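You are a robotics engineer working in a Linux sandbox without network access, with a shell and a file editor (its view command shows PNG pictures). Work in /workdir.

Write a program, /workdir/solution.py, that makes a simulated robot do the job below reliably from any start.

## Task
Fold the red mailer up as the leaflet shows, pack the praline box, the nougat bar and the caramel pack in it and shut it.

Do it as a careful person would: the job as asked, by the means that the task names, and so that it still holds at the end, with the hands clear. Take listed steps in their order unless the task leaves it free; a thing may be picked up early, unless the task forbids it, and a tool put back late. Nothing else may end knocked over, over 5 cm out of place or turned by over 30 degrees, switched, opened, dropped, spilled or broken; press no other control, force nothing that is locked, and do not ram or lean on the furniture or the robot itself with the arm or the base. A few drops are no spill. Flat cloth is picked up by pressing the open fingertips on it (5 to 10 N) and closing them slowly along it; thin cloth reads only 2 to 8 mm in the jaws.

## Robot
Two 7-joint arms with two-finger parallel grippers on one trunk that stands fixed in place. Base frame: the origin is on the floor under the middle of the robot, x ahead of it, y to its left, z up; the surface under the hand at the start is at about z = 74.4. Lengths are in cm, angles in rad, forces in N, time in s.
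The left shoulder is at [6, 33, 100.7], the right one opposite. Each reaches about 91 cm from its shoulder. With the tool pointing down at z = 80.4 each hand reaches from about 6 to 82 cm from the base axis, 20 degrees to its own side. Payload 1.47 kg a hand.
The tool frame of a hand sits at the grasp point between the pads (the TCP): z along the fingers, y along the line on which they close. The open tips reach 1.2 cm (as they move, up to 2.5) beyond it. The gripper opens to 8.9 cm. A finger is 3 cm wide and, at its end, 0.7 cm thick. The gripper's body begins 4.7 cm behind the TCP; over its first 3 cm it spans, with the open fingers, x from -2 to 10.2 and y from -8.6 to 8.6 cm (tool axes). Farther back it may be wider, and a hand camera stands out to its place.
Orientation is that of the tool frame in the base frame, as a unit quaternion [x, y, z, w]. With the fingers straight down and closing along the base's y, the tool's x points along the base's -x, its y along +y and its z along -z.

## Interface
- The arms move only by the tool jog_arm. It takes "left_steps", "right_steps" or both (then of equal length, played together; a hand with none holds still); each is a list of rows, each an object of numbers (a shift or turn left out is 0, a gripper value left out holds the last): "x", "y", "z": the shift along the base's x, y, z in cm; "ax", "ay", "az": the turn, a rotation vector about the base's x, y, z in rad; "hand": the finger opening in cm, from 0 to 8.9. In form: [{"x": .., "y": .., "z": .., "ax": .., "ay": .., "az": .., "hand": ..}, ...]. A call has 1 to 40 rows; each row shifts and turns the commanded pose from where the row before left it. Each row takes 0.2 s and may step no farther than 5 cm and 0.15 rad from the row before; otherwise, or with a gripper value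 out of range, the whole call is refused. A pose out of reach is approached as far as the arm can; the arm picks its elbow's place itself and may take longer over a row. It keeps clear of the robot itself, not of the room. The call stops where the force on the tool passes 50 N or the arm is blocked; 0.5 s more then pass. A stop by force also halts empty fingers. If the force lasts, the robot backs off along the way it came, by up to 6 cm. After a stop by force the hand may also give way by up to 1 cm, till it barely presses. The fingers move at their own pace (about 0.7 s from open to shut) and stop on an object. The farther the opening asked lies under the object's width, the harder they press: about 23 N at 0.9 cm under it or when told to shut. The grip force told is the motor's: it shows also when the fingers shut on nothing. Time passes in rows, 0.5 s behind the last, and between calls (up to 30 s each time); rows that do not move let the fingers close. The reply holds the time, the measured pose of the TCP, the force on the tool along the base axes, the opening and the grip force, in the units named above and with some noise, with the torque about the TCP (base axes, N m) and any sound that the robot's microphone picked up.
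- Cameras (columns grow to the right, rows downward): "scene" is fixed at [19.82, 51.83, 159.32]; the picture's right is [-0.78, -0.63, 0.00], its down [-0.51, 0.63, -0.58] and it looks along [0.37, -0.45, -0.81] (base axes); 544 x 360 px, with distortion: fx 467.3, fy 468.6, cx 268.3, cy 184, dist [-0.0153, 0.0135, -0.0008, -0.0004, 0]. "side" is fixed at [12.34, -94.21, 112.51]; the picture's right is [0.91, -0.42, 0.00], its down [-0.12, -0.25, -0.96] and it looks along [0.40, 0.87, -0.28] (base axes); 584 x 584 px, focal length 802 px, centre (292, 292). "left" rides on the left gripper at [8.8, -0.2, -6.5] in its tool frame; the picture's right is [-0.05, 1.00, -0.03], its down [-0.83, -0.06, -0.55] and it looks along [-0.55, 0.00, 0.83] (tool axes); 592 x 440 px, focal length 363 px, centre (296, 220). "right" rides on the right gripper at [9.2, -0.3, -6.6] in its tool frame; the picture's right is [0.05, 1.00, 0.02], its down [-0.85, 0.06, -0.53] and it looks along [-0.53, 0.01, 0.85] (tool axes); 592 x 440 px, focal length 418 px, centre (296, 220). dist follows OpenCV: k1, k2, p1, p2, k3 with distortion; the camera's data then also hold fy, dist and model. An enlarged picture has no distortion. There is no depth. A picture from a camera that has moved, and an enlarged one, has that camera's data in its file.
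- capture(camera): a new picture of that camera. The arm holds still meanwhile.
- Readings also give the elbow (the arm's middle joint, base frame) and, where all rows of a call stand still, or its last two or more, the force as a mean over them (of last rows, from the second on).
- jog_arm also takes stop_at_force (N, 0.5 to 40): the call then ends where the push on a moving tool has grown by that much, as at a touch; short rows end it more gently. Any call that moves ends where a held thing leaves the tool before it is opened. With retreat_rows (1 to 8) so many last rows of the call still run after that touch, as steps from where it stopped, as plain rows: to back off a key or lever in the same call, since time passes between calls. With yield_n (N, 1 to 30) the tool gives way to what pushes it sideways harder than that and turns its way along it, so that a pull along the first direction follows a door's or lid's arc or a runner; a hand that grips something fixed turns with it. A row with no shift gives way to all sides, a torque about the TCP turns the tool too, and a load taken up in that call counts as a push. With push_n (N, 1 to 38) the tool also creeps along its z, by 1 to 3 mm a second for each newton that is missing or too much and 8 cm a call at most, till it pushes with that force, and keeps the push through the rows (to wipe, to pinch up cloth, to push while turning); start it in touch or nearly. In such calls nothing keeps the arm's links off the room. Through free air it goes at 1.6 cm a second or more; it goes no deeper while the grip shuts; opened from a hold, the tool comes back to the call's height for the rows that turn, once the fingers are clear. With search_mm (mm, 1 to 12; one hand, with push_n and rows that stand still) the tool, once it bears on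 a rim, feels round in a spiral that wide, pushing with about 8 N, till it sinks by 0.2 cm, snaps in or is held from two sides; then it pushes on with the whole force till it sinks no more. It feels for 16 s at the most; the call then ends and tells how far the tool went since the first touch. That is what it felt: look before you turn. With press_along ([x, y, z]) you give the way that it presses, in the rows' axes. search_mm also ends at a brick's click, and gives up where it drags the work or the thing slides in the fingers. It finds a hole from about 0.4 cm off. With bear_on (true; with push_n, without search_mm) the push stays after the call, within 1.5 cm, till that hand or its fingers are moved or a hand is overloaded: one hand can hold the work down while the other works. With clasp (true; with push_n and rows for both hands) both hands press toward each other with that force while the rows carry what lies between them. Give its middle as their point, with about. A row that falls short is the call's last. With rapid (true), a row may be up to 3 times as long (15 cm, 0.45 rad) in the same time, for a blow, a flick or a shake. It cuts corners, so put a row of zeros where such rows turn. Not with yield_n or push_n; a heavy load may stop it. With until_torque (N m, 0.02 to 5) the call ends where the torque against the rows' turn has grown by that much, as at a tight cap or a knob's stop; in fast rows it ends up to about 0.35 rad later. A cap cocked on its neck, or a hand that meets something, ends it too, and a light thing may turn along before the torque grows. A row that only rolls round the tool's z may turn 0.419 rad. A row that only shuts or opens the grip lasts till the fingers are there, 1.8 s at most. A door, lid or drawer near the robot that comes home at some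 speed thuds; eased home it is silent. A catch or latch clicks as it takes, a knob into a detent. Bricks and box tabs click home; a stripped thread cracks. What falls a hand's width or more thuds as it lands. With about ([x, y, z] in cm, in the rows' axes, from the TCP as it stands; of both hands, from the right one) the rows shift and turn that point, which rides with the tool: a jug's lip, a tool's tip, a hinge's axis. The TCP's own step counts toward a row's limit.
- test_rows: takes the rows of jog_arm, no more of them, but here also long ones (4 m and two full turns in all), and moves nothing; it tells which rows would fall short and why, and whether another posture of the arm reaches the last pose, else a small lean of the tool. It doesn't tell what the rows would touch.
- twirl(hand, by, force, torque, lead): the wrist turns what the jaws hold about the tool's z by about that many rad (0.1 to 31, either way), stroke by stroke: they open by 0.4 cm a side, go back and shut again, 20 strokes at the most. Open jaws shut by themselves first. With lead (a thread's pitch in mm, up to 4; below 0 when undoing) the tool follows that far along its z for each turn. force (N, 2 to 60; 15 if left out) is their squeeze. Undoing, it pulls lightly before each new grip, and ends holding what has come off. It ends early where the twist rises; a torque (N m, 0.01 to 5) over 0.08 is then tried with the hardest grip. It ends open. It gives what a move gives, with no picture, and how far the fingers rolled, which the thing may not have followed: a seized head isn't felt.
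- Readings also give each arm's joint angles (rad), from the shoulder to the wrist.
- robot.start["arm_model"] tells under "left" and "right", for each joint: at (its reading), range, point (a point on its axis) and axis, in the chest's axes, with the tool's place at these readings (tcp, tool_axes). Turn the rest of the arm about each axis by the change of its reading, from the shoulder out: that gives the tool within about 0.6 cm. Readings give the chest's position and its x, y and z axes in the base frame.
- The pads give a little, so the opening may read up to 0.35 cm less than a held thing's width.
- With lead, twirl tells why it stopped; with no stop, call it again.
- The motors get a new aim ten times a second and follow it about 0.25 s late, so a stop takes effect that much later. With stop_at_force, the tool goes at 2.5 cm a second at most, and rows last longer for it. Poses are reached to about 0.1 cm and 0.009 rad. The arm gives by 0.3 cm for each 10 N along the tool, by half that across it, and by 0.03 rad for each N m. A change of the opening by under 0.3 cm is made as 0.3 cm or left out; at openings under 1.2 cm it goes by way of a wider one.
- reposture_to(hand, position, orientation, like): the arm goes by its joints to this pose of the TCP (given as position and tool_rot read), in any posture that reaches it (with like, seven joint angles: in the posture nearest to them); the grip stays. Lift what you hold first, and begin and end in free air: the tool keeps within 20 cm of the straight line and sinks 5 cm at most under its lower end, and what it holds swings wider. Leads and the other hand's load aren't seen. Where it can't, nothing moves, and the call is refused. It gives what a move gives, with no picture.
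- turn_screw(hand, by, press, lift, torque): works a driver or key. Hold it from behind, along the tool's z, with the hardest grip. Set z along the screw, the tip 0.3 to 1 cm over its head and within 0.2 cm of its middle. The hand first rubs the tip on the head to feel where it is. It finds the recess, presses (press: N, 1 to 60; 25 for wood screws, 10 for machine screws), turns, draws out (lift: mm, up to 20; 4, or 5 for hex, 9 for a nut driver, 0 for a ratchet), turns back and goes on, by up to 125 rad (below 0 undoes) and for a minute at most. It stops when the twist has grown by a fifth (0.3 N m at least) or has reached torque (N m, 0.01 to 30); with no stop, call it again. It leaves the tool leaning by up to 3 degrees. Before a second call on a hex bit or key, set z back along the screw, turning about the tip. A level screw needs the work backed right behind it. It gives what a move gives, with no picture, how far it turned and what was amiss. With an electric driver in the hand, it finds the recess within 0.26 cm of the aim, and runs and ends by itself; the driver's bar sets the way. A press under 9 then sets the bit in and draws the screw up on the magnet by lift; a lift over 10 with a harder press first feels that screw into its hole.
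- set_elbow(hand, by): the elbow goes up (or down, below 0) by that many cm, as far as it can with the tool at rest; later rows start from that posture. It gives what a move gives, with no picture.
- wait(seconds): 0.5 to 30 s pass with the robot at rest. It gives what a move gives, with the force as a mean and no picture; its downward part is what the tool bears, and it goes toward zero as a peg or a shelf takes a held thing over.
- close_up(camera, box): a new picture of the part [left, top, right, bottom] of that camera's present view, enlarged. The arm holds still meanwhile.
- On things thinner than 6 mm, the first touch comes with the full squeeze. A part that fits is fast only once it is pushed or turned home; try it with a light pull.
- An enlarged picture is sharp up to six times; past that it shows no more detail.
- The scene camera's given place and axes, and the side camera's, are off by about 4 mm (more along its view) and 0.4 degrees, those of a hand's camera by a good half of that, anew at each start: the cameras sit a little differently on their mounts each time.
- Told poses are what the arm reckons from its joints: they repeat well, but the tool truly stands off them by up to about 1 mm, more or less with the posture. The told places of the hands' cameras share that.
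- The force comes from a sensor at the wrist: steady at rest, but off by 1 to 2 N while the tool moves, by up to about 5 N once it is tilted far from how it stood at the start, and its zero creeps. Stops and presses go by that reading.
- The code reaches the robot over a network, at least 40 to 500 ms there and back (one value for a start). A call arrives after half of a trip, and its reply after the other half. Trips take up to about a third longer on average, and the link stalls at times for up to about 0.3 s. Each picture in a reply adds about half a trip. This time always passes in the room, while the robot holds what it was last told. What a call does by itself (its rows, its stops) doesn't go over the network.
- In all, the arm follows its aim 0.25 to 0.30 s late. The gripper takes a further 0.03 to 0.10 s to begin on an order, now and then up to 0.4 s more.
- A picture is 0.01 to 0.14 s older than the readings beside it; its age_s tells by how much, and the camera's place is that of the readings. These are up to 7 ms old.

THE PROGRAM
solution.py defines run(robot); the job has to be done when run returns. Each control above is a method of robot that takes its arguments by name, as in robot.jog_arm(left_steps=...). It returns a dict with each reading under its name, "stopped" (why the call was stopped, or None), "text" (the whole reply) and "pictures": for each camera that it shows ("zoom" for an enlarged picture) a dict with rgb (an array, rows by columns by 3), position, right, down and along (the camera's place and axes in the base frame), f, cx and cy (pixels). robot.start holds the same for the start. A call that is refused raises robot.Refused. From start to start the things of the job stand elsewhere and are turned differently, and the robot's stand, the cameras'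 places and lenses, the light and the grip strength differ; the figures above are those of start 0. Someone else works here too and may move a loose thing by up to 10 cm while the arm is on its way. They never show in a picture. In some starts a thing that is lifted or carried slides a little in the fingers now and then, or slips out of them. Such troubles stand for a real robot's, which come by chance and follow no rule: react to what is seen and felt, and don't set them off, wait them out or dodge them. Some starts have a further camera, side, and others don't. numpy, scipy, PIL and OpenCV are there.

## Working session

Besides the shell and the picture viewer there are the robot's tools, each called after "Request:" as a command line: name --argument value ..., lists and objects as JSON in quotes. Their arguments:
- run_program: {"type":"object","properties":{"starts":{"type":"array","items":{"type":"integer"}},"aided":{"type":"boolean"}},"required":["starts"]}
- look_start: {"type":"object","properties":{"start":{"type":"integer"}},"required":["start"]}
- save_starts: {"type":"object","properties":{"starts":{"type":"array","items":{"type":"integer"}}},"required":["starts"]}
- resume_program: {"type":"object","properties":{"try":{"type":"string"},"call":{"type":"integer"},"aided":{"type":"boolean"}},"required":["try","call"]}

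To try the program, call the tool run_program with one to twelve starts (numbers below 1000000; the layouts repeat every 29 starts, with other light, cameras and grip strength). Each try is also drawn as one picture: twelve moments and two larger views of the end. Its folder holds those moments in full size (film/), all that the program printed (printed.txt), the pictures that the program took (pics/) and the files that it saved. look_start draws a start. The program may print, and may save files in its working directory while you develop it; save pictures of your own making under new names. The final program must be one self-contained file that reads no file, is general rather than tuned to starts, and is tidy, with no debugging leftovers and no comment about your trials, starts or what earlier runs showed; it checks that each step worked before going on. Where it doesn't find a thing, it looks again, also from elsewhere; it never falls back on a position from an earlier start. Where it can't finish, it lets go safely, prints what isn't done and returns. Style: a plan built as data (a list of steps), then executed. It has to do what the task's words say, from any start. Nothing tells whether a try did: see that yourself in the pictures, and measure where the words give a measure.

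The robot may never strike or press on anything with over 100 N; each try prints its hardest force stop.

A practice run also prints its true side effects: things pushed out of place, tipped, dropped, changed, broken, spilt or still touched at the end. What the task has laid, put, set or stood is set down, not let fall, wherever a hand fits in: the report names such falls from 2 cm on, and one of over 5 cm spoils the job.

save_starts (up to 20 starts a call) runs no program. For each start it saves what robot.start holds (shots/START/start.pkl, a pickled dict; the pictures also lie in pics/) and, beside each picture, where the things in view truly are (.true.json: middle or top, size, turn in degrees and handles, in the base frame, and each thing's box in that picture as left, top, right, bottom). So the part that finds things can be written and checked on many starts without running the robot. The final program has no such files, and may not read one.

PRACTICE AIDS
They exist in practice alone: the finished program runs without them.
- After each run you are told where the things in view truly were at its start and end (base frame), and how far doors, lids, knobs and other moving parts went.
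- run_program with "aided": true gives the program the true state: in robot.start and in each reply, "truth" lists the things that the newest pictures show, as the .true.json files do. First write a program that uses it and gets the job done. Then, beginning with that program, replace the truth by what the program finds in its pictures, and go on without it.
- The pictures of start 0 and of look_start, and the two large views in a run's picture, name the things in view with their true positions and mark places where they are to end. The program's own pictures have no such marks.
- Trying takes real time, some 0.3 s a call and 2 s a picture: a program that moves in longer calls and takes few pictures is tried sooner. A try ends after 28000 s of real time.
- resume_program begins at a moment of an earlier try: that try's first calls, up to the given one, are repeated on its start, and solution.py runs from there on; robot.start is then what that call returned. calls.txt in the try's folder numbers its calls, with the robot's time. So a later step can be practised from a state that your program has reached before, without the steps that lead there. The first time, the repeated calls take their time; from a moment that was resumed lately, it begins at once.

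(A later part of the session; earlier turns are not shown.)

```bash
cd /workdir && ls dev && wc -l dev/*.py && cat dev/core.py
```

```text
core.py
data.py
dbg.py
e1.py
e2.py
e3.py
e4.py
e5.py
e6.py
e7.py
e8.py
ed.py
emu
emu.py
feas.py
fold.py
fold_old.py
geo.py
kin.py
l
lib0.py
mk
mont.py
old
ortho.py
p
plan.py
s
see.py
stub.py
t1.py
t2.py
t3.py
t4.py
tile.py
why.py
  364 dev/core.py
   11 dev/data.py
   33 dev/dbg.py
   28 dev/e1.py
   21 dev/e2.py
   16 dev/e3.py
   14 dev/e4.py
   10 dev/e5.py
   30 dev/e6.py
    5 dev/e7.py
   20 dev/e8.py
    8 dev/ed.py
   66 dev/emu.py
   38 dev/feas.py
  604 dev/fold.py
  101 dev/fold_old.py
   17 dev/geo.py
   41 dev/kin.py
   80 dev/lib0.py
   14 dev/mont.py
   23 dev/ortho.py
   56 dev/plan.py
  195 dev/see.py
   57 dev/stub.py
   20 dev/t1.py
   18 dev/t2.py
   34 dev/t3.py
   15 dev/t4.py
    9 dev/tile.py
   13 dev/why.py
 1961 total
"""Folds the red mailer up, packs the three sweets in it and shuts it.

Places are given in the mailer's frame, in cm and degrees: the origin is on the table under the middle of the
base, u points to the lid, v to the left and w up. A pose is the TCP's place, the tool's axes and the opening.
"""
import itertools
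import re
from collections import namedtuple
from functools import partial

import cv2
import numpy as np
from scipy import ndimage
from scipy.optimize import least_squares
from scipy.spatial.transform import Rotation as Rot

U, V, W = np.eye(3)
LEFT, RIGHT = 1, -1
BACK, FRONT = 1, -1
NAME = {LEFT: "left", RIGHT: "right"}
CARD = 0.3
RIM = 7.05
LID_CREASE = np.array([5.9, 0, RIM])
WIDE = 8.6
CRUISE = 31
EASY = 0.3
TRIES = 4
SWEET_HEIGHT = 1.6
RED = 0.62
MOUNT_DOUBT = (0.25, 0.25, 0.4, 0.004, 0.004, 0.004)

Sweet = namedtuple("Sweet", "colour length width")


class Trouble(Exception):
    """A step did not work."""


def require(condition, complaint):
    if not condition:
        raise Trouble(complaint)


# ---------------------------------------------------------------- geometry

def vec(*v):
    return np.array(v, float)


def unit(v):
    return np.asarray(v, float) / np.linalg.norm(v, axis=-1, keepdims=True)


def sin(deg):
    return np.sin(np.radians(deg))


def cos(deg):
    return np.cos(np.radians(deg))


def heading(deg):
    return vec(cos(deg), sin(deg), 0)


def bearing(v):
    return np.degrees(np.arctan2(v[1], v[0]))


def turn(axis, deg):
    return Rot.from_rotvec(unit(axis) * np.radians(deg)).as_matrix()


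def on_arc(hinge, out, radius, angle):
    return hinge + radius * (cos(angle) * out + sin(angle) * W)


def swung(pose, hinge, axis, angle):
    """The pose turned about a crease."""
    spin = turn(axis, angle)
    return hinge + spin @ (pose[0] - hinge), spin @ pose[1], pose[2]


def facing(camera, u=0.0, v=0.0):
    """Tool axes with the fingers down and the camera on the given side; the wrist leans by u and v degrees."""
    x = unit(camera)
    down = np.column_stack([x, np.cross(-W, x), -W])
    if abs(x[0]) > abs(x[1]):
        return turn(U, -v) @ turn(V, u) @ down
    return turn(V, u) @ turn(U, -v) @ down


def leaning(camera, lean):
    """Tool axes with the wrist leaning toward the camera's side."""
    return turn(np.cross(W, camera), lean) @ facing(camera)


def tip_reach(opening):
    """How far the fingertips stand beyond the TCP: the fingers swing on links."""
    return np.sqrt(5.5 ** 2 - (opening / 2 - 0.9) ** 2) - 3.0


def tips_at(point, axes, opening):
    """The pose that puts the point midway between the fingertips there."""
    return np.asarray(point, float) - tip_reach(opening) * axes[:, 2], axes, opening


def pad_offset(axes, opening, side):
    """From the TCP to the end of the pad on the given side, at the height of that finger's lowest corner."""
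    corner = 1.25 * abs(axes[2, 0]) + 0.35 * (1 - np.hypot(axes[2, 1], axes[2, 2]))
    return tip_reach(opening) * axes[:, 2] + np.sign(axes[:, 1] @ side) * opening / 2 * axes[:, 1] - corner * W


def pad_at(point, axes, opening, side):
    return np.asarray(point, float) - pad_offset(axes, opening, side), axes, opening


def lifted(pose, height):
    return vec(*pose[0][:2], max(pose[0][2], height)), *pose[1:]


def backed(pose, distance=5):
    return pose[0] - distance * pose[1][:, 2], *pose[1:]


def spread(path, step):
    """Fills a path in, from after its first pose, so that no two poses are farther apart than a row may go."""
    poses = []
    for (point, axes, _), (goal, tool, opening) in zip(path, path[1:]):
        spin = Rot.from_matrix(tool @ axes.T).as_rotvec()
        n = int(max(np.linalg.norm(goal - point) / step, np.linalg.norm(spin) / 0.145) - 1e-6) + 1
        poses += [(point + t * (goal - point), Rot.from_rotvec(t * spin).as_matrix() @ axes, opening)
                  for t in np.arange(1, n + 1) / n]
    return poses


class Frame:
    """A level frame that stands in the base frame."""

    def __init__(self, origin, yaw):
        self.origin, self.yaw, self.axes = np.array(origin, float), yaw, turn(W, yaw)

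    def to_base(self, points):
        return self.origin + np.asarray(points) @ self.axes.T

    def from_base(self, points):
        return (np.asarray(points) - self.origin) @ self.axes

    def poses_to_base(self, poses):
        return [(self.to_base(point), self.axes @ axes, opening) for point, axes, opening in poses]

    def moved(self, u, v, yaw, w=0.0):
        return Frame(self.to_base((u, v, w)), self.yaw + yaw)

    def distance(self, other):
        return np.linalg.norm(other.origin - self.origin) + abs(other.yaw - self.yaw) / 3


WORKPLACE = Frame((48, 12, 74.2), 0)


# ---------------------------------------------------------------- the arms

class Chain:
    """An arm's joints, for trying a stroke out from many postures at once."""

    BULK = np.transpose([(0, 0, -8), (0, 0, -24), (7, 0, -8)])

    def __init__(self, model, chest):
        self.rest, self.axes = np.array(model["at"]), np.array(model["axis"])
        self.low, self.high = np.transpose(model["range"])
        self.shoulder = np.add(chest, model["point"][0])
        self.links = np.diff(model["point"] + [model["tcp"]], axis=0)
        self.tool = np.transpose(model["tool_axes"])
        self.cross = np.array([np.cross(np.eye(3), axis) for axis in self.axes])

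    def forward(self, q):
        """For each posture: the places of the joints and the TCP, the joints' axes and the tool's axes."""
        angle = (q - self.rest)[..., None, None]
        turns = np.eye(3) + np.sin(angle) * self.cross + (1 - np.cos(angle)) * (self.cross @ self.cross)
        turns = np.stack(list(itertools.accumulate(turns.swapaxes(0, 1), np.matmul)), 1)
        links = np.einsum("njab,jb->nja", turns, self.links)
        places = self.shoulder + np.cumsum(np.concatenate([0 * links[:, :1], links], 1), 1)
        return places, np.einsum("njab,jb->nja", turns, self.axes), turns[:, -1] @ self.tool

    def solve(self, q, pose, rounds, damping):
        """Brings the postures to the pose by the least motion; also gives the leeway left, in rad."""
        for _ in range(rounds):
            places, axes, tool = self.forward(q)
            miss = np.hstack([pose[0] - places[:, -1], 30 * Rot.from_matrix(pose[1] @ tool.swapaxes(1, 2)).as_rotvec()])
            rates = np.concatenate([np.cross(axes, places[:, -1:] - places[:, :-1]), 30 * axes], 2)
            change = (rates @ np.linalg.solve(rates.swapaxes(1, 2) @ rates + damping * np.eye(6), miss[..., None]))[..., 0]
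            q = np.clip(q + change / np.maximum(1, 2.5 * np.abs(change).max(1, keepdims=True)), self.low, self.high)
        places -= self.shoulder
        hand = places[:, -1:] + (tool @ self.BULK).swapaxes(1, 2)
        hand[..., 2] = np.maximum(hand[..., 2], 0)
        ends = np.delete(np.minimum(q - self.low, self.high - q), 3, 1).min(1)
        stretched, twisted = q[:, 3] - 0.5, 2.5 - np.abs(q[:, 4])
        folded = 3 * (3.17 - 0.2 * np.minimum(q[:, 2] ** 2, 1.5) - q[:, 3])
        spare = [ends, stretched, twisted, folded, (places[:, 3, 2] + 0.4 * np.minimum(places[:, 3, 0], 0)) / 30,
                 (np.linalg.norm(hand, axis=2).min(1) - 12.5) / 10]
        return q, np.where(np.linalg.norm(miss, axis=1) < 0.3, np.min(spare, 0), -np.linalg.norm(miss, axis=1) / 30)

    def leeway(self, q, poses):
        """The least leeway that each posture keeps along the poses; a joint that has to race has none."""
        least = np.full(len(q), EASY)
        for pose in poses:
            last, (q, spare) = q, self.solve(q, pose, 4, 0.2)
            least = np.min([least, spare, 0.8 - np.abs(q - last).max(1)], 0)
        return least

    def posture(self, poses):
        """The leeway and the joints of the best posture to begin the poses in; a high elbow is preferred."""
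        outward = self.axes[0, 2] * np.radians(bearing(poses[0][0] - self.shoulder))
        seeds = [(outward - swivel, pitch, swivel, 1.7, 0, 1.2, roll) for swivel, pitch, roll
                 in itertools.product(np.linspace(-1.5, 1.5, 7), (-0.7, 0.7), (-2.5, 0, 2.5))]
        q, _ = self.solve(np.array(seeds), poses[0], 25, 4)
        least = self.leeway(q, poses)
        best = np.argmax(least - 0.02 * np.abs(q[:, [2, 4]]).sum(1))
        return least[best], q[best]


class Arms:
    """Both arms, moved by poses in the mailer's frame."""

    def __init__(self, robot, frame):
        self.robot, self.reply, self.frame = robot, robot.start, frame
        self.aim = {h: self.measured(h) for h in NAME}
        self.chains = {h: Chain(robot.start["arm_model"][NAME[h]], robot.start["chest position"]) for h in NAME}
        self.carrying, self.clicks = False, 0

    def measured(self, h):
        return (np.array(self.reply[NAME[h] + "_position"], float),
                Rot.from_quat(self.reply[NAME[h] + "_tool_rot"]).as_matrix())

    def place(self, h):
        return self.frame.from_base(self.measured(h)[0])

    def width(self, h):
        return self.reply[NAME[h] + "_width"]

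    def force(self, h):
        return np.array(self.reply[NAME[h] + "_wrist_force"], float) @ self.frame.axes

    def shoulder(self, h):
        return self.frame.from_base(self.chains[h].shoulder)

    def shifted(self, h, by=(0, 0, 0), opening=None):
        """The pose that was last asked for, shifted."""
        point, axes = self.aim[h]
        return self.frame.from_base(point) + by, self.frame.axes.T @ axes, opening

    def rows(self, h, poses):
        point, axes = self.aim[h]
        rows = []
        for goal, tool, opening in poses:
            change = np.r_[goal - point, Rot.from_matrix(tool @ axes.T).as_rotvec()]
            rows.append(dict(zip(("x", "y", "z", "ax", "ay", "az"), map(float, change))))
            if opening is not None:
                rows[-1]["hand"] = float(np.clip(opening, 0, 8.9))
            point, axes = goal, tool
        return rows

    def move_both(self, paths, step=3.0, **options):
        """Plays the paths together; tells whether a touch ended them early."""
        for _ in range(20):
            if not any(paths.values()):
                return False
            paths = {h: spread([self.shifted(h), *path], step) for h, path in paths.items() if path}
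            count = min(40, max(map(len, paths.values())))
            batch = {h: self.frame.poses_to_base((path + path[-1:] * count)[:count]) for h, path in paths.items()}
            self.reply = self.robot.jog_arm(**{NAME[h] + "_steps": self.rows(h, batch[h]) for h in batch}, **options)
            why, short = self.reply["stopped"], "out of reach" in self.reply["text"]
            self.clicks += "click" in self.reply["text"]
            for h in batch:
                self.aim[h] = self.measured(h) if why or short or "push_n" in options else batch[h][-1][:2]
                require(why or not short or np.linalg.norm(self.aim[h][0] - batch[h][-1][0]) < 0.6,
                        "a pose is out of reach")
            if why and "left the tool" in why and not self.carrying:
                count = max(1, int(re.search(r"row (\d+)", why).group(1)) - 1)
            elif why:
                require("as much as was asked" in why, why)
                return True
            paths = {h: path[count:] for h, path in paths.items()}
        raise Trouble("the hand makes no headway")

    def move(self, h, path, step=3.0, **options):
        return self.move_both({h: path}, step, **options)

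    def touch(self, h, by, force=3.0, step=0.1):
        """Creeps by that shift till the hand meets something; tells whether it did."""
        return self.move(h, [self.shifted(h, by)], step, stop_at_force=force)

    def grip(self, h, opening):
        self.move(h, [self.shifted(h, opening=opening)] * 2)
        return self.width(h)

    def push(self, h, pose, force, rows=5, stay=False):
        self.move(h, [pose] * rows, push_n=force, press_along=[0, 0, -1], bear_on=stay)

    def bear_down(self, h, force):
        """Keeps pressing straight down, with the sideways strain taken out."""
        idle = self.force(h)
        self.push(h, self.shifted(h), force, 3, stay=True)
        strain = (self.force(h) - idle) * (1, 1, 0)
        self.push(h, self.shifted(h, strain / 15), force, 3, stay=True)

    def wait(self, seconds):
        self.reply = self.robot.wait(seconds=seconds)

    def aloft(self, h, pose):
        """The pose lifted clear of everything, and drawn in where the arm would not reach that far."""
        point, axes, opening = lifted(pose, CRUISE)
        while True:
            wrist = (point - self.shoulder(h)) @ axes - 24.7 * W
            if np.hypot(wrist[2], np.hypot(*wrist[:2]) - 7.6) < 62.5:
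                return point, axes, opening
            point = point - 0.3 * heading(bearing(point - self.shoulder(h)))

    def way_down(self, h, pose):
        return [self.aloft(h, pose)] + [lifted(pose, max(pose[0][2] + 3, 11)), pose] * int(pose[0][2] < CRUISE)

    def posture(self, h, stroke):
        path = self.way_down(h, stroke[0]) + list(stroke[1:]) + self.way_down(h, stroke[-1])[1::-1]
        return self.chains[h].posture(self.frame.poses_to_base(path[:1] + spread(path, 6)))

    def leeway(self, strokes, floor=-np.inf):
        """The least leeway in any of these (hand, stroke) pairs; it is not worked out below the floor."""
        least = EASY
        for h, stroke in strokes:
            if least > floor:
                least = min(least, self.posture(h, stroke)[0])
        return least

    def easiest(self, ways, strokes, enough=EASY):
        """The first way whose strokes leave the joints enough leeway, or else the one that leaves the most."""
        best, most = None, -np.inf
        for way in ways:
            if most < enough and (leeway := self.leeway(strokes(way), most)) > most:
                best, most = way, leeway
        st(self, 'way %.2f %s' % (most, best))
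        return best

    def rise(self, h):
        if self.shifted(h)[0][2] < CRUISE - 0.5:
            self.move(h, self.way_down(h, self.shifted(h))[1::-1], 4.5)

    def descend(self, h, pose):
        require(not self.move(h, [pose], 1, stop_at_force=10), "something is in the hand's way")

    def travel(self, h, *stroke):
        """Crosses over to the start of a stroke, in a posture that suits all of it, and feels its way down."""
        self.rise(h)
        leeway, joints = self.posture(h, stroke)
        above, *down = self.way_down(h, stroke[0])
        point, axes, _ = self.frame.poses_to_base([above])[0]
        self.reply = self.robot.reposture_to(hand=NAME[h], position=point.tolist(), like=joints.tolist(),
                                             orientation=Rot.from_matrix(axes).as_quat().tolist())
        self.aim[h] = self.measured(h) if self.reply["stopped"] else (point, axes)
        require(not self.reply["stopped"], self.reply["stopped"])
        if leeway < EASY: st(self, 'tight %s %.2f' % (NAME[h], leeway))
        self.move(h, down[:1] or [above], 4.5)
        if down:
            self.descend(h, down[1])
```

```bash
cd /workdir && cat dev/fold.py | head -420
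```

```text
# ---------------------------------------------------------------- standing by and holding

def standby(h):
    """Beside the mailer, with its near side in the camera's view."""
    return vec(-2, 22 * h, CRUISE), facing(h * V), WIDE


def hover(job, h, point, height):
    """Brings that hand's camera to where it looks straight down on the point."""
    def pose(roll):
        axes = leaning(heading(bearing(point - job.shoulder(h)) + roll), -32)
        return vec(*point[:2], height) - axes @ (9, 0, -6.5), axes, WIDE

    job.travel(h, pose(job.easiest((0, -45 * h, -90 * h, -120 * h, 90 * h), lambda roll: [(h, [pose(roll)])])))


def let_go(job, h, opening):
    job.grip(h, opening)
    job.move(h, [backed(job.shifted(h))])


def release(job, h):
    if job.place(h)[2] < 20:
        let_go(job, h, job.width(h) + 1.5)


def park(job, h):
    if job.holds.pop(h, None) is hold_wall:
        let_go(job, h, 3)
    if np.linalg.norm(job.place(h) - job.aloft(h, standby(h))[0]) > 2:
        job.travel(h, standby(h))


def press_on(job, h, point, lean, opening, force):
    job.travel(h, tips_at(point + 1.3 * W, facing(h * V, v=lean * h), opening))
    require(job.touch(h, -2.1 * W, step=0.15), "there is no card under the holding hand")
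    job.bear_down(h, force)


def hold_base(job, h):
    press_on(job, h, vec(0, 3 * h, CARD), 20, 5, 26)


def hold_floor(job, h):
    press_on(job, h, vec(0, 0.5 * h, CARD), 20, 0, 26)


def hold_rim(job, h):
    press_on(job, h, vec(-1.6, 9.5 * h, RIM), 9, 5, 26)


def hold_beside_lid(job, h):
    """Leans well out of the lid's way; so slanted, a harder press would squeeze the box out from under the fingers."""
    press_on(job, h, vec(0, 10.05 * h, RIM), 22, 8, 9)


def hold_wall(job, h):
    """Pinches a finished side wall, which also keeps the box from turning."""
    job.travel(h, tips_at((-2.2, 8.94 * h, 5.2), facing(-U, u=-10), 4.4))
    require(0.6 < job.grip(h, 0) < 1.5, "the side wall is not between the fingers")


def locate(job, h):
    """Has that hand find the mailer from beside it, or else from higher up; gives how far it has moved."""
    first = job.frame
    for _ in range(4):
        park(job, h)
        last = job.frame
        if not job.look(h):
            job.travel(h, lifted(standby(h), 46))
            require(job.look(h), "the mailer is not to be seen as it should be by now")
        elif job.frame.distance(last) < 3:
            return job.frame.distance(first)
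    raise Trouble("the mailer's place stays uncertain")


def hold(job, h, how):
    """Pins the mailer with one hand, and has the other look where it now lies."""
    for _ in range(3):
        if job.holds.get(h) is not how:
            if job.holds.get(h) is hold_wall:
                park(job, h)
            locate(job, -h)
            job.holds[h] = how
            how(job, h)
        if locate(job, -h) < 2:
            return
        park(job, h)
    raise Trouble("the mailer does not stay in its place")


def feel_card(job, h, axes):
    """Touches the flat card with the outer finger; gives the height of its upper face."""
    idle = job.force(h)
    require(job.touch(h, -2 * W, step=0.07), "there is no card under the finger")
    return (job.place(h) + pad_offset(axes, WIDE, h * V))[2] + (job.force(h) - idle)[2] / 23


# ---------------------------------------------------------------- finding and placing the blank

def spot_blank(job):
    job.frame = WORKPLACE
    hover(job, RIGHT, vec(0, -38, 0), 55)
    for u, v in ((0, 6), (12, 12), (-8, 0), (10, -6)):
        hover(job, LEFT, vec(u, v, 0), 55)
        view = job.view(LEFT)
        frame, met = fit([view], BLANK, search(view, BLANK, WORKPLACE.moved(u, v, 0), 25, range(-90, 91, 4)), (), 1)
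        if met > 0.6:
            return frame
    raise Trouble("the flat mailer is not to be seen")


def find_blank(job):
    """Finds the flat mailer, and learns from four views of it and a touch how the cameras sit on their mounts."""
    job.frame, views = spot_blank(job), []
    for h in NAME:
        hover(job, h, vec(6, 4 * h, 0), 42)
        views.append(job.view(h))
        job.tables[h] = views[-1].surroundings(job.frame.to_base(BLANK))
        park(job, h)
        views.append(job.view(h))
    axes = facing(U, v=6)
    job.frame, met = fit(views, BLANK, job.frame, job.mounts.values(), 1)
    require(met > 0.6, "the views of the flat mailer do not agree")
    job.travel(LEFT, pad_at((0, 8, CARD + 1.2), axes, WIDE, V))
    level = feel_card(job, LEFT, axes) - CARD - 0.09
    job.frame, _ = fit(views, BLANK, job.frame.moved(0, 0, 0, level), job.mounts.values())
    st(job, 'found %.2f dz %.2f' % (met, level))


def farthest_strokes(job, frame):
    """The strokes that ask most of the arms, were the blank to lie there."""
    strokes = [(RIGHT, [(3 * W, leaning(-U, 12), 0)])]
    for h in NAME:
        strokes += [(h, ear_stroke(h, BACK)), (h, ear_stroke(h, FRONT)), (h, wing_stroke(h)), (h, roll_and_rock(h)),
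                    (h, flap_stroke(h, 16.92 * h * V, 6.73, sum(side_lift(h), [])[::3]))]
    there = Frame(job.frame.from_base(frame.origin), frame.yaw - job.frame.yaw)
    return [(h, there.poses_to_base(stroke)) for h, stroke in strokes]


def other_places(frame):
    """Places for the blank within the depth of table that it takes up now, the nearest first."""
    def extent(place):
        points = place.to_base(BLANK[:, 0])
        return points[:, 0].min(), points[:, 0].max(), points[:, 1].max()

    near, far, left = extent(frame)
    places = []
    for share, x, y in itertools.product((1, 0.75, 0.5, 0.25, 0), (0, 0.5, 1), (0, 2, 4, 7)):
        low, high, side = extent(Frame((0, 0, 0), share * frame.yaw))
        origin = (1 - x) * (near - low) + x * (far + 1 - high), left - side - y, frame.origin[2]
        places.append(Frame(origin, share * frame.yaw))
    return sorted(places, key=frame.distance)


def drag(job, goal):
    """Slides the blank to the goal with a hand on each side flap; the hands go farther, as they creep on it."""
    shift, angle = 1.15 * job.frame.from_base(goal.origin), 1.3 * (goal.yaw - job.frame.yaw)
    shares = np.linspace(0, 1, int(np.linalg.norm(shift) + abs(angle) / 4) + 3)

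    def slid(pose):
        return [Frame(t * shift, t * angle).poses_to_base([pose])[0] for t in shares]

    for h in NAME:
        job.travel(h, *slid(tips_at((0, 13 * h, 1.4), facing(h * V, v=10 * h), 5)))
        require(job.touch(h, -2 * W), "there is no card under the hand")
    job.move_both({h: [job.shifted(h, -0.6 * W)] * 2 + slid(job.shifted(h, -0.6 * W)) for h in NAME})
    st(job, 'dragged to %s %.0f' % (shift, angle), LEFT, RIGHT)
    job.move_both({h: [job.shifted(h, 3 * W)] for h in NAME}, 1)
    job.frame = goal
    for h in NAME:
        park(job, h)


def place_blank(job):
    """Moves the blank only if the arms cannot do every fold where it lies."""
    goal = None
    for _ in range(3):
        hold(job, LEFT, hold_base)
        if job.leeway(farthest_strokes(job, job.frame)) > 0.14:
            return
        goal = goal or job.easiest(other_places(job.frame), partial(farthest_strokes, job), 0.24)
        drag(job, goal)


# ---------------------------------------------------------------- getting a flat flap between the fingers

def lift_edge(job, h, hinge, length, push):
    """Raises a flap that lies flat, by the friction of one pad on its cut edge, and goes round that edge."""
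    axes, out = facing(U, v=6 * h), h * V

    def at(radius, angle=0.0, up=0.0):
        return pad_at(on_arc(hinge, out, radius, angle) + up * W, axes, WIDE, out)

    job.descend(h, at(length - 1.4, up=0.9))
    idle = job.force(h)
    level = feel_card(job, h, axes)
    hinge = hinge + (level - CARD) * W
    job.move(h, [at(length - 1.4, up=0.6), at(length + 0.6, up=0.6), at(length + 0.6), at(length + 0.6)], 1)
    st(job, 'level %.2f' % level, h, idle=idle)
    hinge = hinge + max(0, (job.force(h) - idle)[2] - 0.4) / 23 * W
    bite = 0.2
    for _ in range(4):
        job.move(h, [at(length - bite)], 0.3)
        felt = (job.force(h) - idle) @ out
        st(job, 'bite %.2f' % bite, h, idle=idle)
        if felt > push - 0.7:
            break
        bite += (push + 0.3 - felt) / 14
    job.move(h, [at(length - bite + 0.3 * bite * sin(t), t) for t in (0.5, 1, 2, 4, 7, 10, *range(15, 71, 5))], 0.7)
    st(job, 'top', h, idle=idle)
    job.move(h, [at(length + 1.0, t) for t in np.linspace(70, 15, 5)], 1.5)


def flap_grip(h, hinge, radius, lean):
    """The pinch on a flap that stands at 65 degrees."""
    return tips_at(on_arc(hinge + CARD / 2 * W, h * V, radius, 65), facing(U, lean, 25 * h), 0)


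def flap_stroke(h, hinge, length, lift):
    """The key poses of raising a flap and then lifting by it."""
    return [pad_at(hinge + (length + out) * h * V + up * W, facing(U, v=lean * h), WIDE, h * V)
            for out, up, lean in ((-1.4, 7, 6), (0.6, 0, 6), (2, 0.5, 25))] + lift + [backed(lift[-1])]


def take_flap(job, h, hinge, length, push, lift):
    """Raises a flat flap on that hand's side and pinches it, ready for the lift."""
    axes, out, grasp = facing(U, v=25 * h), h * V, lift[0]
    across = grasp[1][:, 1] * np.sign(grasp[1][:, 1] @ out)
    stroke = flap_stroke(h, hinge, length, lift)
    job.travel(h, *stroke)
    for extra in (0, 1.5, 3, 0):
        lift_edge(job, h, hinge, length, push + extra)
        job.move(h, [pad_at(on_arc(hinge + CARD / 2 * W, out, length, t) + 1.3 * axes[:, 2], axes, 4, out)
                     for t in np.linspace(16.5, 63.5, 8)], 1)
        job.move(h, [(grasp[0] - (g - CARD) / 2 * across, grasp[1], g) for g in (4, 3.3, 2.6, 1.9, 1.3)], 0.6)
        job.move(h, [grasp] * 4)
        st(job, 'taken', h)
        if has_card(job, h):
            return
        job.move(h, [job.shifted(h, 5 * W), stroke[0]], 1.5)
    raise Trouble("the flap does not come off the table")


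def has_card(job, h):
    return 0.12 < job.width(h) < 0.8


# ---------------------------------------------------------------- front and back wall

def ear_hinge(h, end):
    return vec(9.5 * end, 9.0 * h, 0)


def with_wall(pose, end, angle):
    return swung(pose, vec(5.9 * end, 0, CARD / 2), -end * V, angle)


def wall_grip(h, end, angle, opening=0):
    """A pinch on the front wall's top or on the back wall's flat ear, with that wall at the angle."""
    v, slant = (4, 10) if end == FRONT else (12.4, 39)
    upright = facing(h * V, v=slant * h)
    point, axes, _ = with_wall(tips_at((5.9 * end, v * h, 4), upright, 0), end, angle - 90)
    if end == FRONT and angle < 90:
        return point + (axes - upright)[:, 2], upright, opening
    return point, axes, opening


def wall_ways(end):
    """The ways to raise a wall: which hand lifts it, leaning how far, and up to which angle."""
    ways = itertools.product((end, -end), (70, 60, 80), (25, 35, 15))
    return [(h, lean, top) for h, top, lean in ways if top - lean <= 45]


def wall_lift(end, h, lean, top):
    grasp = flap_grip(h, ear_hinge(h, end), 1.8, lean * end)
    return [with_wall(grasp, end, t) for t in range(0, top + 1, 5)]


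def wall_strokes(end, h, lean, top):
    first, bent, last = (wall_grip(-h, end, angle, 3.6) for angle in (top, 133, 84))
    return [(h, flap_stroke(h, ear_hinge(h, end), 5.45, wall_lift(end, h, lean, top)[::2])),
            (-h, [backed(first, 6), first, bent, last, backed(last)])]


def raise_wall(job, end):
    """One hand lifts the wall by an ear; the other takes it over and bends it well past upright, so that it stays."""
    h, lean, top = way = job.easiest(wall_ways(end), lambda way: wall_strokes(end, *way))
    lift, takeover = wall_lift(end, h, lean, top), dict(wall_strokes(end, *way))[-h]
    hold(job, -h, hold_base)
    take_flap(job, h, ear_hinge(h, end), 5.45, 5, lift)
    job.raised.add(("wall", end))
    job.move(h, lift, 1)
    st(job, 'up', h)
    require(has_card(job, h), "the ear slid out of the fingers")
    del job.holds[-h]
    job.travel(-h, *takeover)
    job.move(-h, [takeover[1]], 1)
    job.grip(-h, 0)
    st(job, 'both', -h, h)
    require(job.width(-h) > 0.12, "the wall is not between the fingers")
    let_go(job, h, 5)
    st(job, 'one', -h, h)
    park(job, h)
    job.move(-h, [wall_grip(-h, end, t) for t in np.linspace(top, 133, 14)])
    st(job, 'over', -h)
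    job.wait(12)
    job.move(-h, [wall_grip(-h, end, t) for t in np.linspace(133, 84, 10)])
    require(has_card(job, -h), "the wall slid out of the fingers")
    let_go(job, -h, 3)


# ---------------------------------------------------------------- ears and wings

def behind_flap(h, end, hinge, radius, angle, axes):
    """The shut fingers against the back of a flap that turns about an upright crease."""
    along = cos(angle) * h * V - sin(angle) * end * U
    push = -sin(angle) * h * V - cos(angle) * end * U
    bulk = 1.6 * abs(axes[:, 0] @ push) + 0.7 * abs(axes[:, 1] @ push) + CARD / 2
    return tips_at(hinge + radius * along - bulk * push, axes, 0)


def ear_pose(h, end, angle, wide=0):
    leans = ((10, -15, -25), (30, 27, 20)) if end == BACK else ((6, 10, 15), (3, 10, 20))
    u, v = (np.interp(angle, (0, 60, 155), lean) for lean in leans)
    hinge = vec(6.1 * end, 9.0 * h, np.interp(angle, (0, 45), (2.8, 2.4)) + wide / 4)
    return behind_flap(h, end, hinge, np.interp(angle, (0, 45), (5, 4.2)) + wide, angle, facing(h * V, u, v * h))


def wing_pose(h, angle, wide=0):
    axes = facing(h * V, np.interp(angle, (0, 60, 155), (5, -5, -28)), 18 * h)
    return behind_flap(h, BACK, vec(5.9, 8.2 * h, 12.3), 4.6 + wide, angle, axes)


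def sweep_stroke(pose_at, first, last):
    """From beside a flap round behind it, along with it, and back till it no longer follows."""
    arc = [pose_at(t) for t in np.linspace(first, last, 22)]
    return [pose_at(first + 5, 4)] + arc + [(pose_at(t)[0], arc[-1][1], 0) for t in np.linspace(last, 70, 8)]


def ear_stroke(h, end):
    return sweep_stroke(partial(ear_pose, h, end), -20 if end == BACK else -32, 168)


def wing_stroke(h):
    return sweep_stroke(partial(wing_pose, h), -18, 182)


def sweep(job, h, stroke):
    """Sweeps a flap round, holds it so that the crease sets, and checks that it was there, pushing back."""
    job.travel(h, *stroke)
    job.move(h, stroke[1:2])
    require(not job.move(h, stroke[1:-8], 1, stop_at_force=15), "the flap is caught")
    job.wait(11)
    pushed = job.force(h)
    st(job, 'swept', h)
    job.move(h, stroke[-8:], 1.5)
    job.wait(3)
    st(job, 'spring %.2f' % np.linalg.norm(pushed - job.force(h)), h, idle=pushed)
    require(np.linalg.norm(pushed - job.force(h)) > 0.28, "the flap did not come along")


def fold_ear(job, h, end):
    hold(job, -h, hold_base)
    sweep(job, h, ear_stroke(h, end))


def fold_wing(job, h):
    hold(job, -h, hold_wall)
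    sweep(job, h, wing_stroke(h))


# ---------------------------------------------------------------- side walls

def side_lift(h):
    fold = vec(0, 16.92 * h, CARD / 2)
    grasp = flap_grip(h, fold * V, 3.4, 0)

    def at(angle):
        point, axes, _ = swung(grasp, fold, h * U, 0.35 * angle)
        return point - fold + on_arc(vec(0, 9.3 * h, CARD / 2), h * V, 7.55 - min(angle, 70) / 65, angle), axes, 0

    return [at(t) for t in np.linspace(0, 88, 19)], [at(t) for t in np.linspace(88, 55, 6)]


def raise_side(job, h, how):
    """Creases both of a side's folds, with the inner wall as the handle."""
    lift, relax = side_lift(h)
    hold(job, -h, how)
    take_flap(job, h, 16.92 * h * V, 6.73, 7, lift + relax)
    job.move(h, lift, 1)
    st(job, '88', h)
    job.wait(10)
    job.move(h, relax, 1)
    require(has_card(job, h), "the side wall slid out of the fingers")
    st(job, '55', h)
    del job.holds[-h]
    job.rise(-h)
    let_go(job, h, 5)


def hold_ears(job, h):
    """Stands the fingertips on the top edges of a side's two ears and draws both long walls upright by them."""
    job.travel(h, tips_at((0.2, 9.55 * h, 9), turn(W, 7 * h) @ facing(h * V, v=2 * h), 8.9))
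    require(job.touch(h, -3 * W, 4), "the ears are not under the fingers")
    job.push(h, job.shifted(h), 6, 3, stay=True)
    for opening in (7.5, 6, 4.5, 3.4):
        job.push(h, job.shifted(h, vec(-0.06, -0.06 * h, 0), opening), 6, 3, stay=True)
        st(job, 'drawn %.2f' % (job.place(h)[2] - tip_reach(job.width(h))), h)
    require(job.place(h)[2] > 6.7, "the fingers slid off the ears")


def roll_stroke(h):
    """From beside the inner wall over the top with it, till it hangs down inside."""
    axes, out = facing(-U, u=-14), h * V
    fold = vec(1.6, 9.1 * h, 7.65)

    def at(t):
        point = fold + 4.8 * (cos(t) * W - sin(t) * out) + CARD / 2 * (cos(t) * out + sin(t) * W)
```

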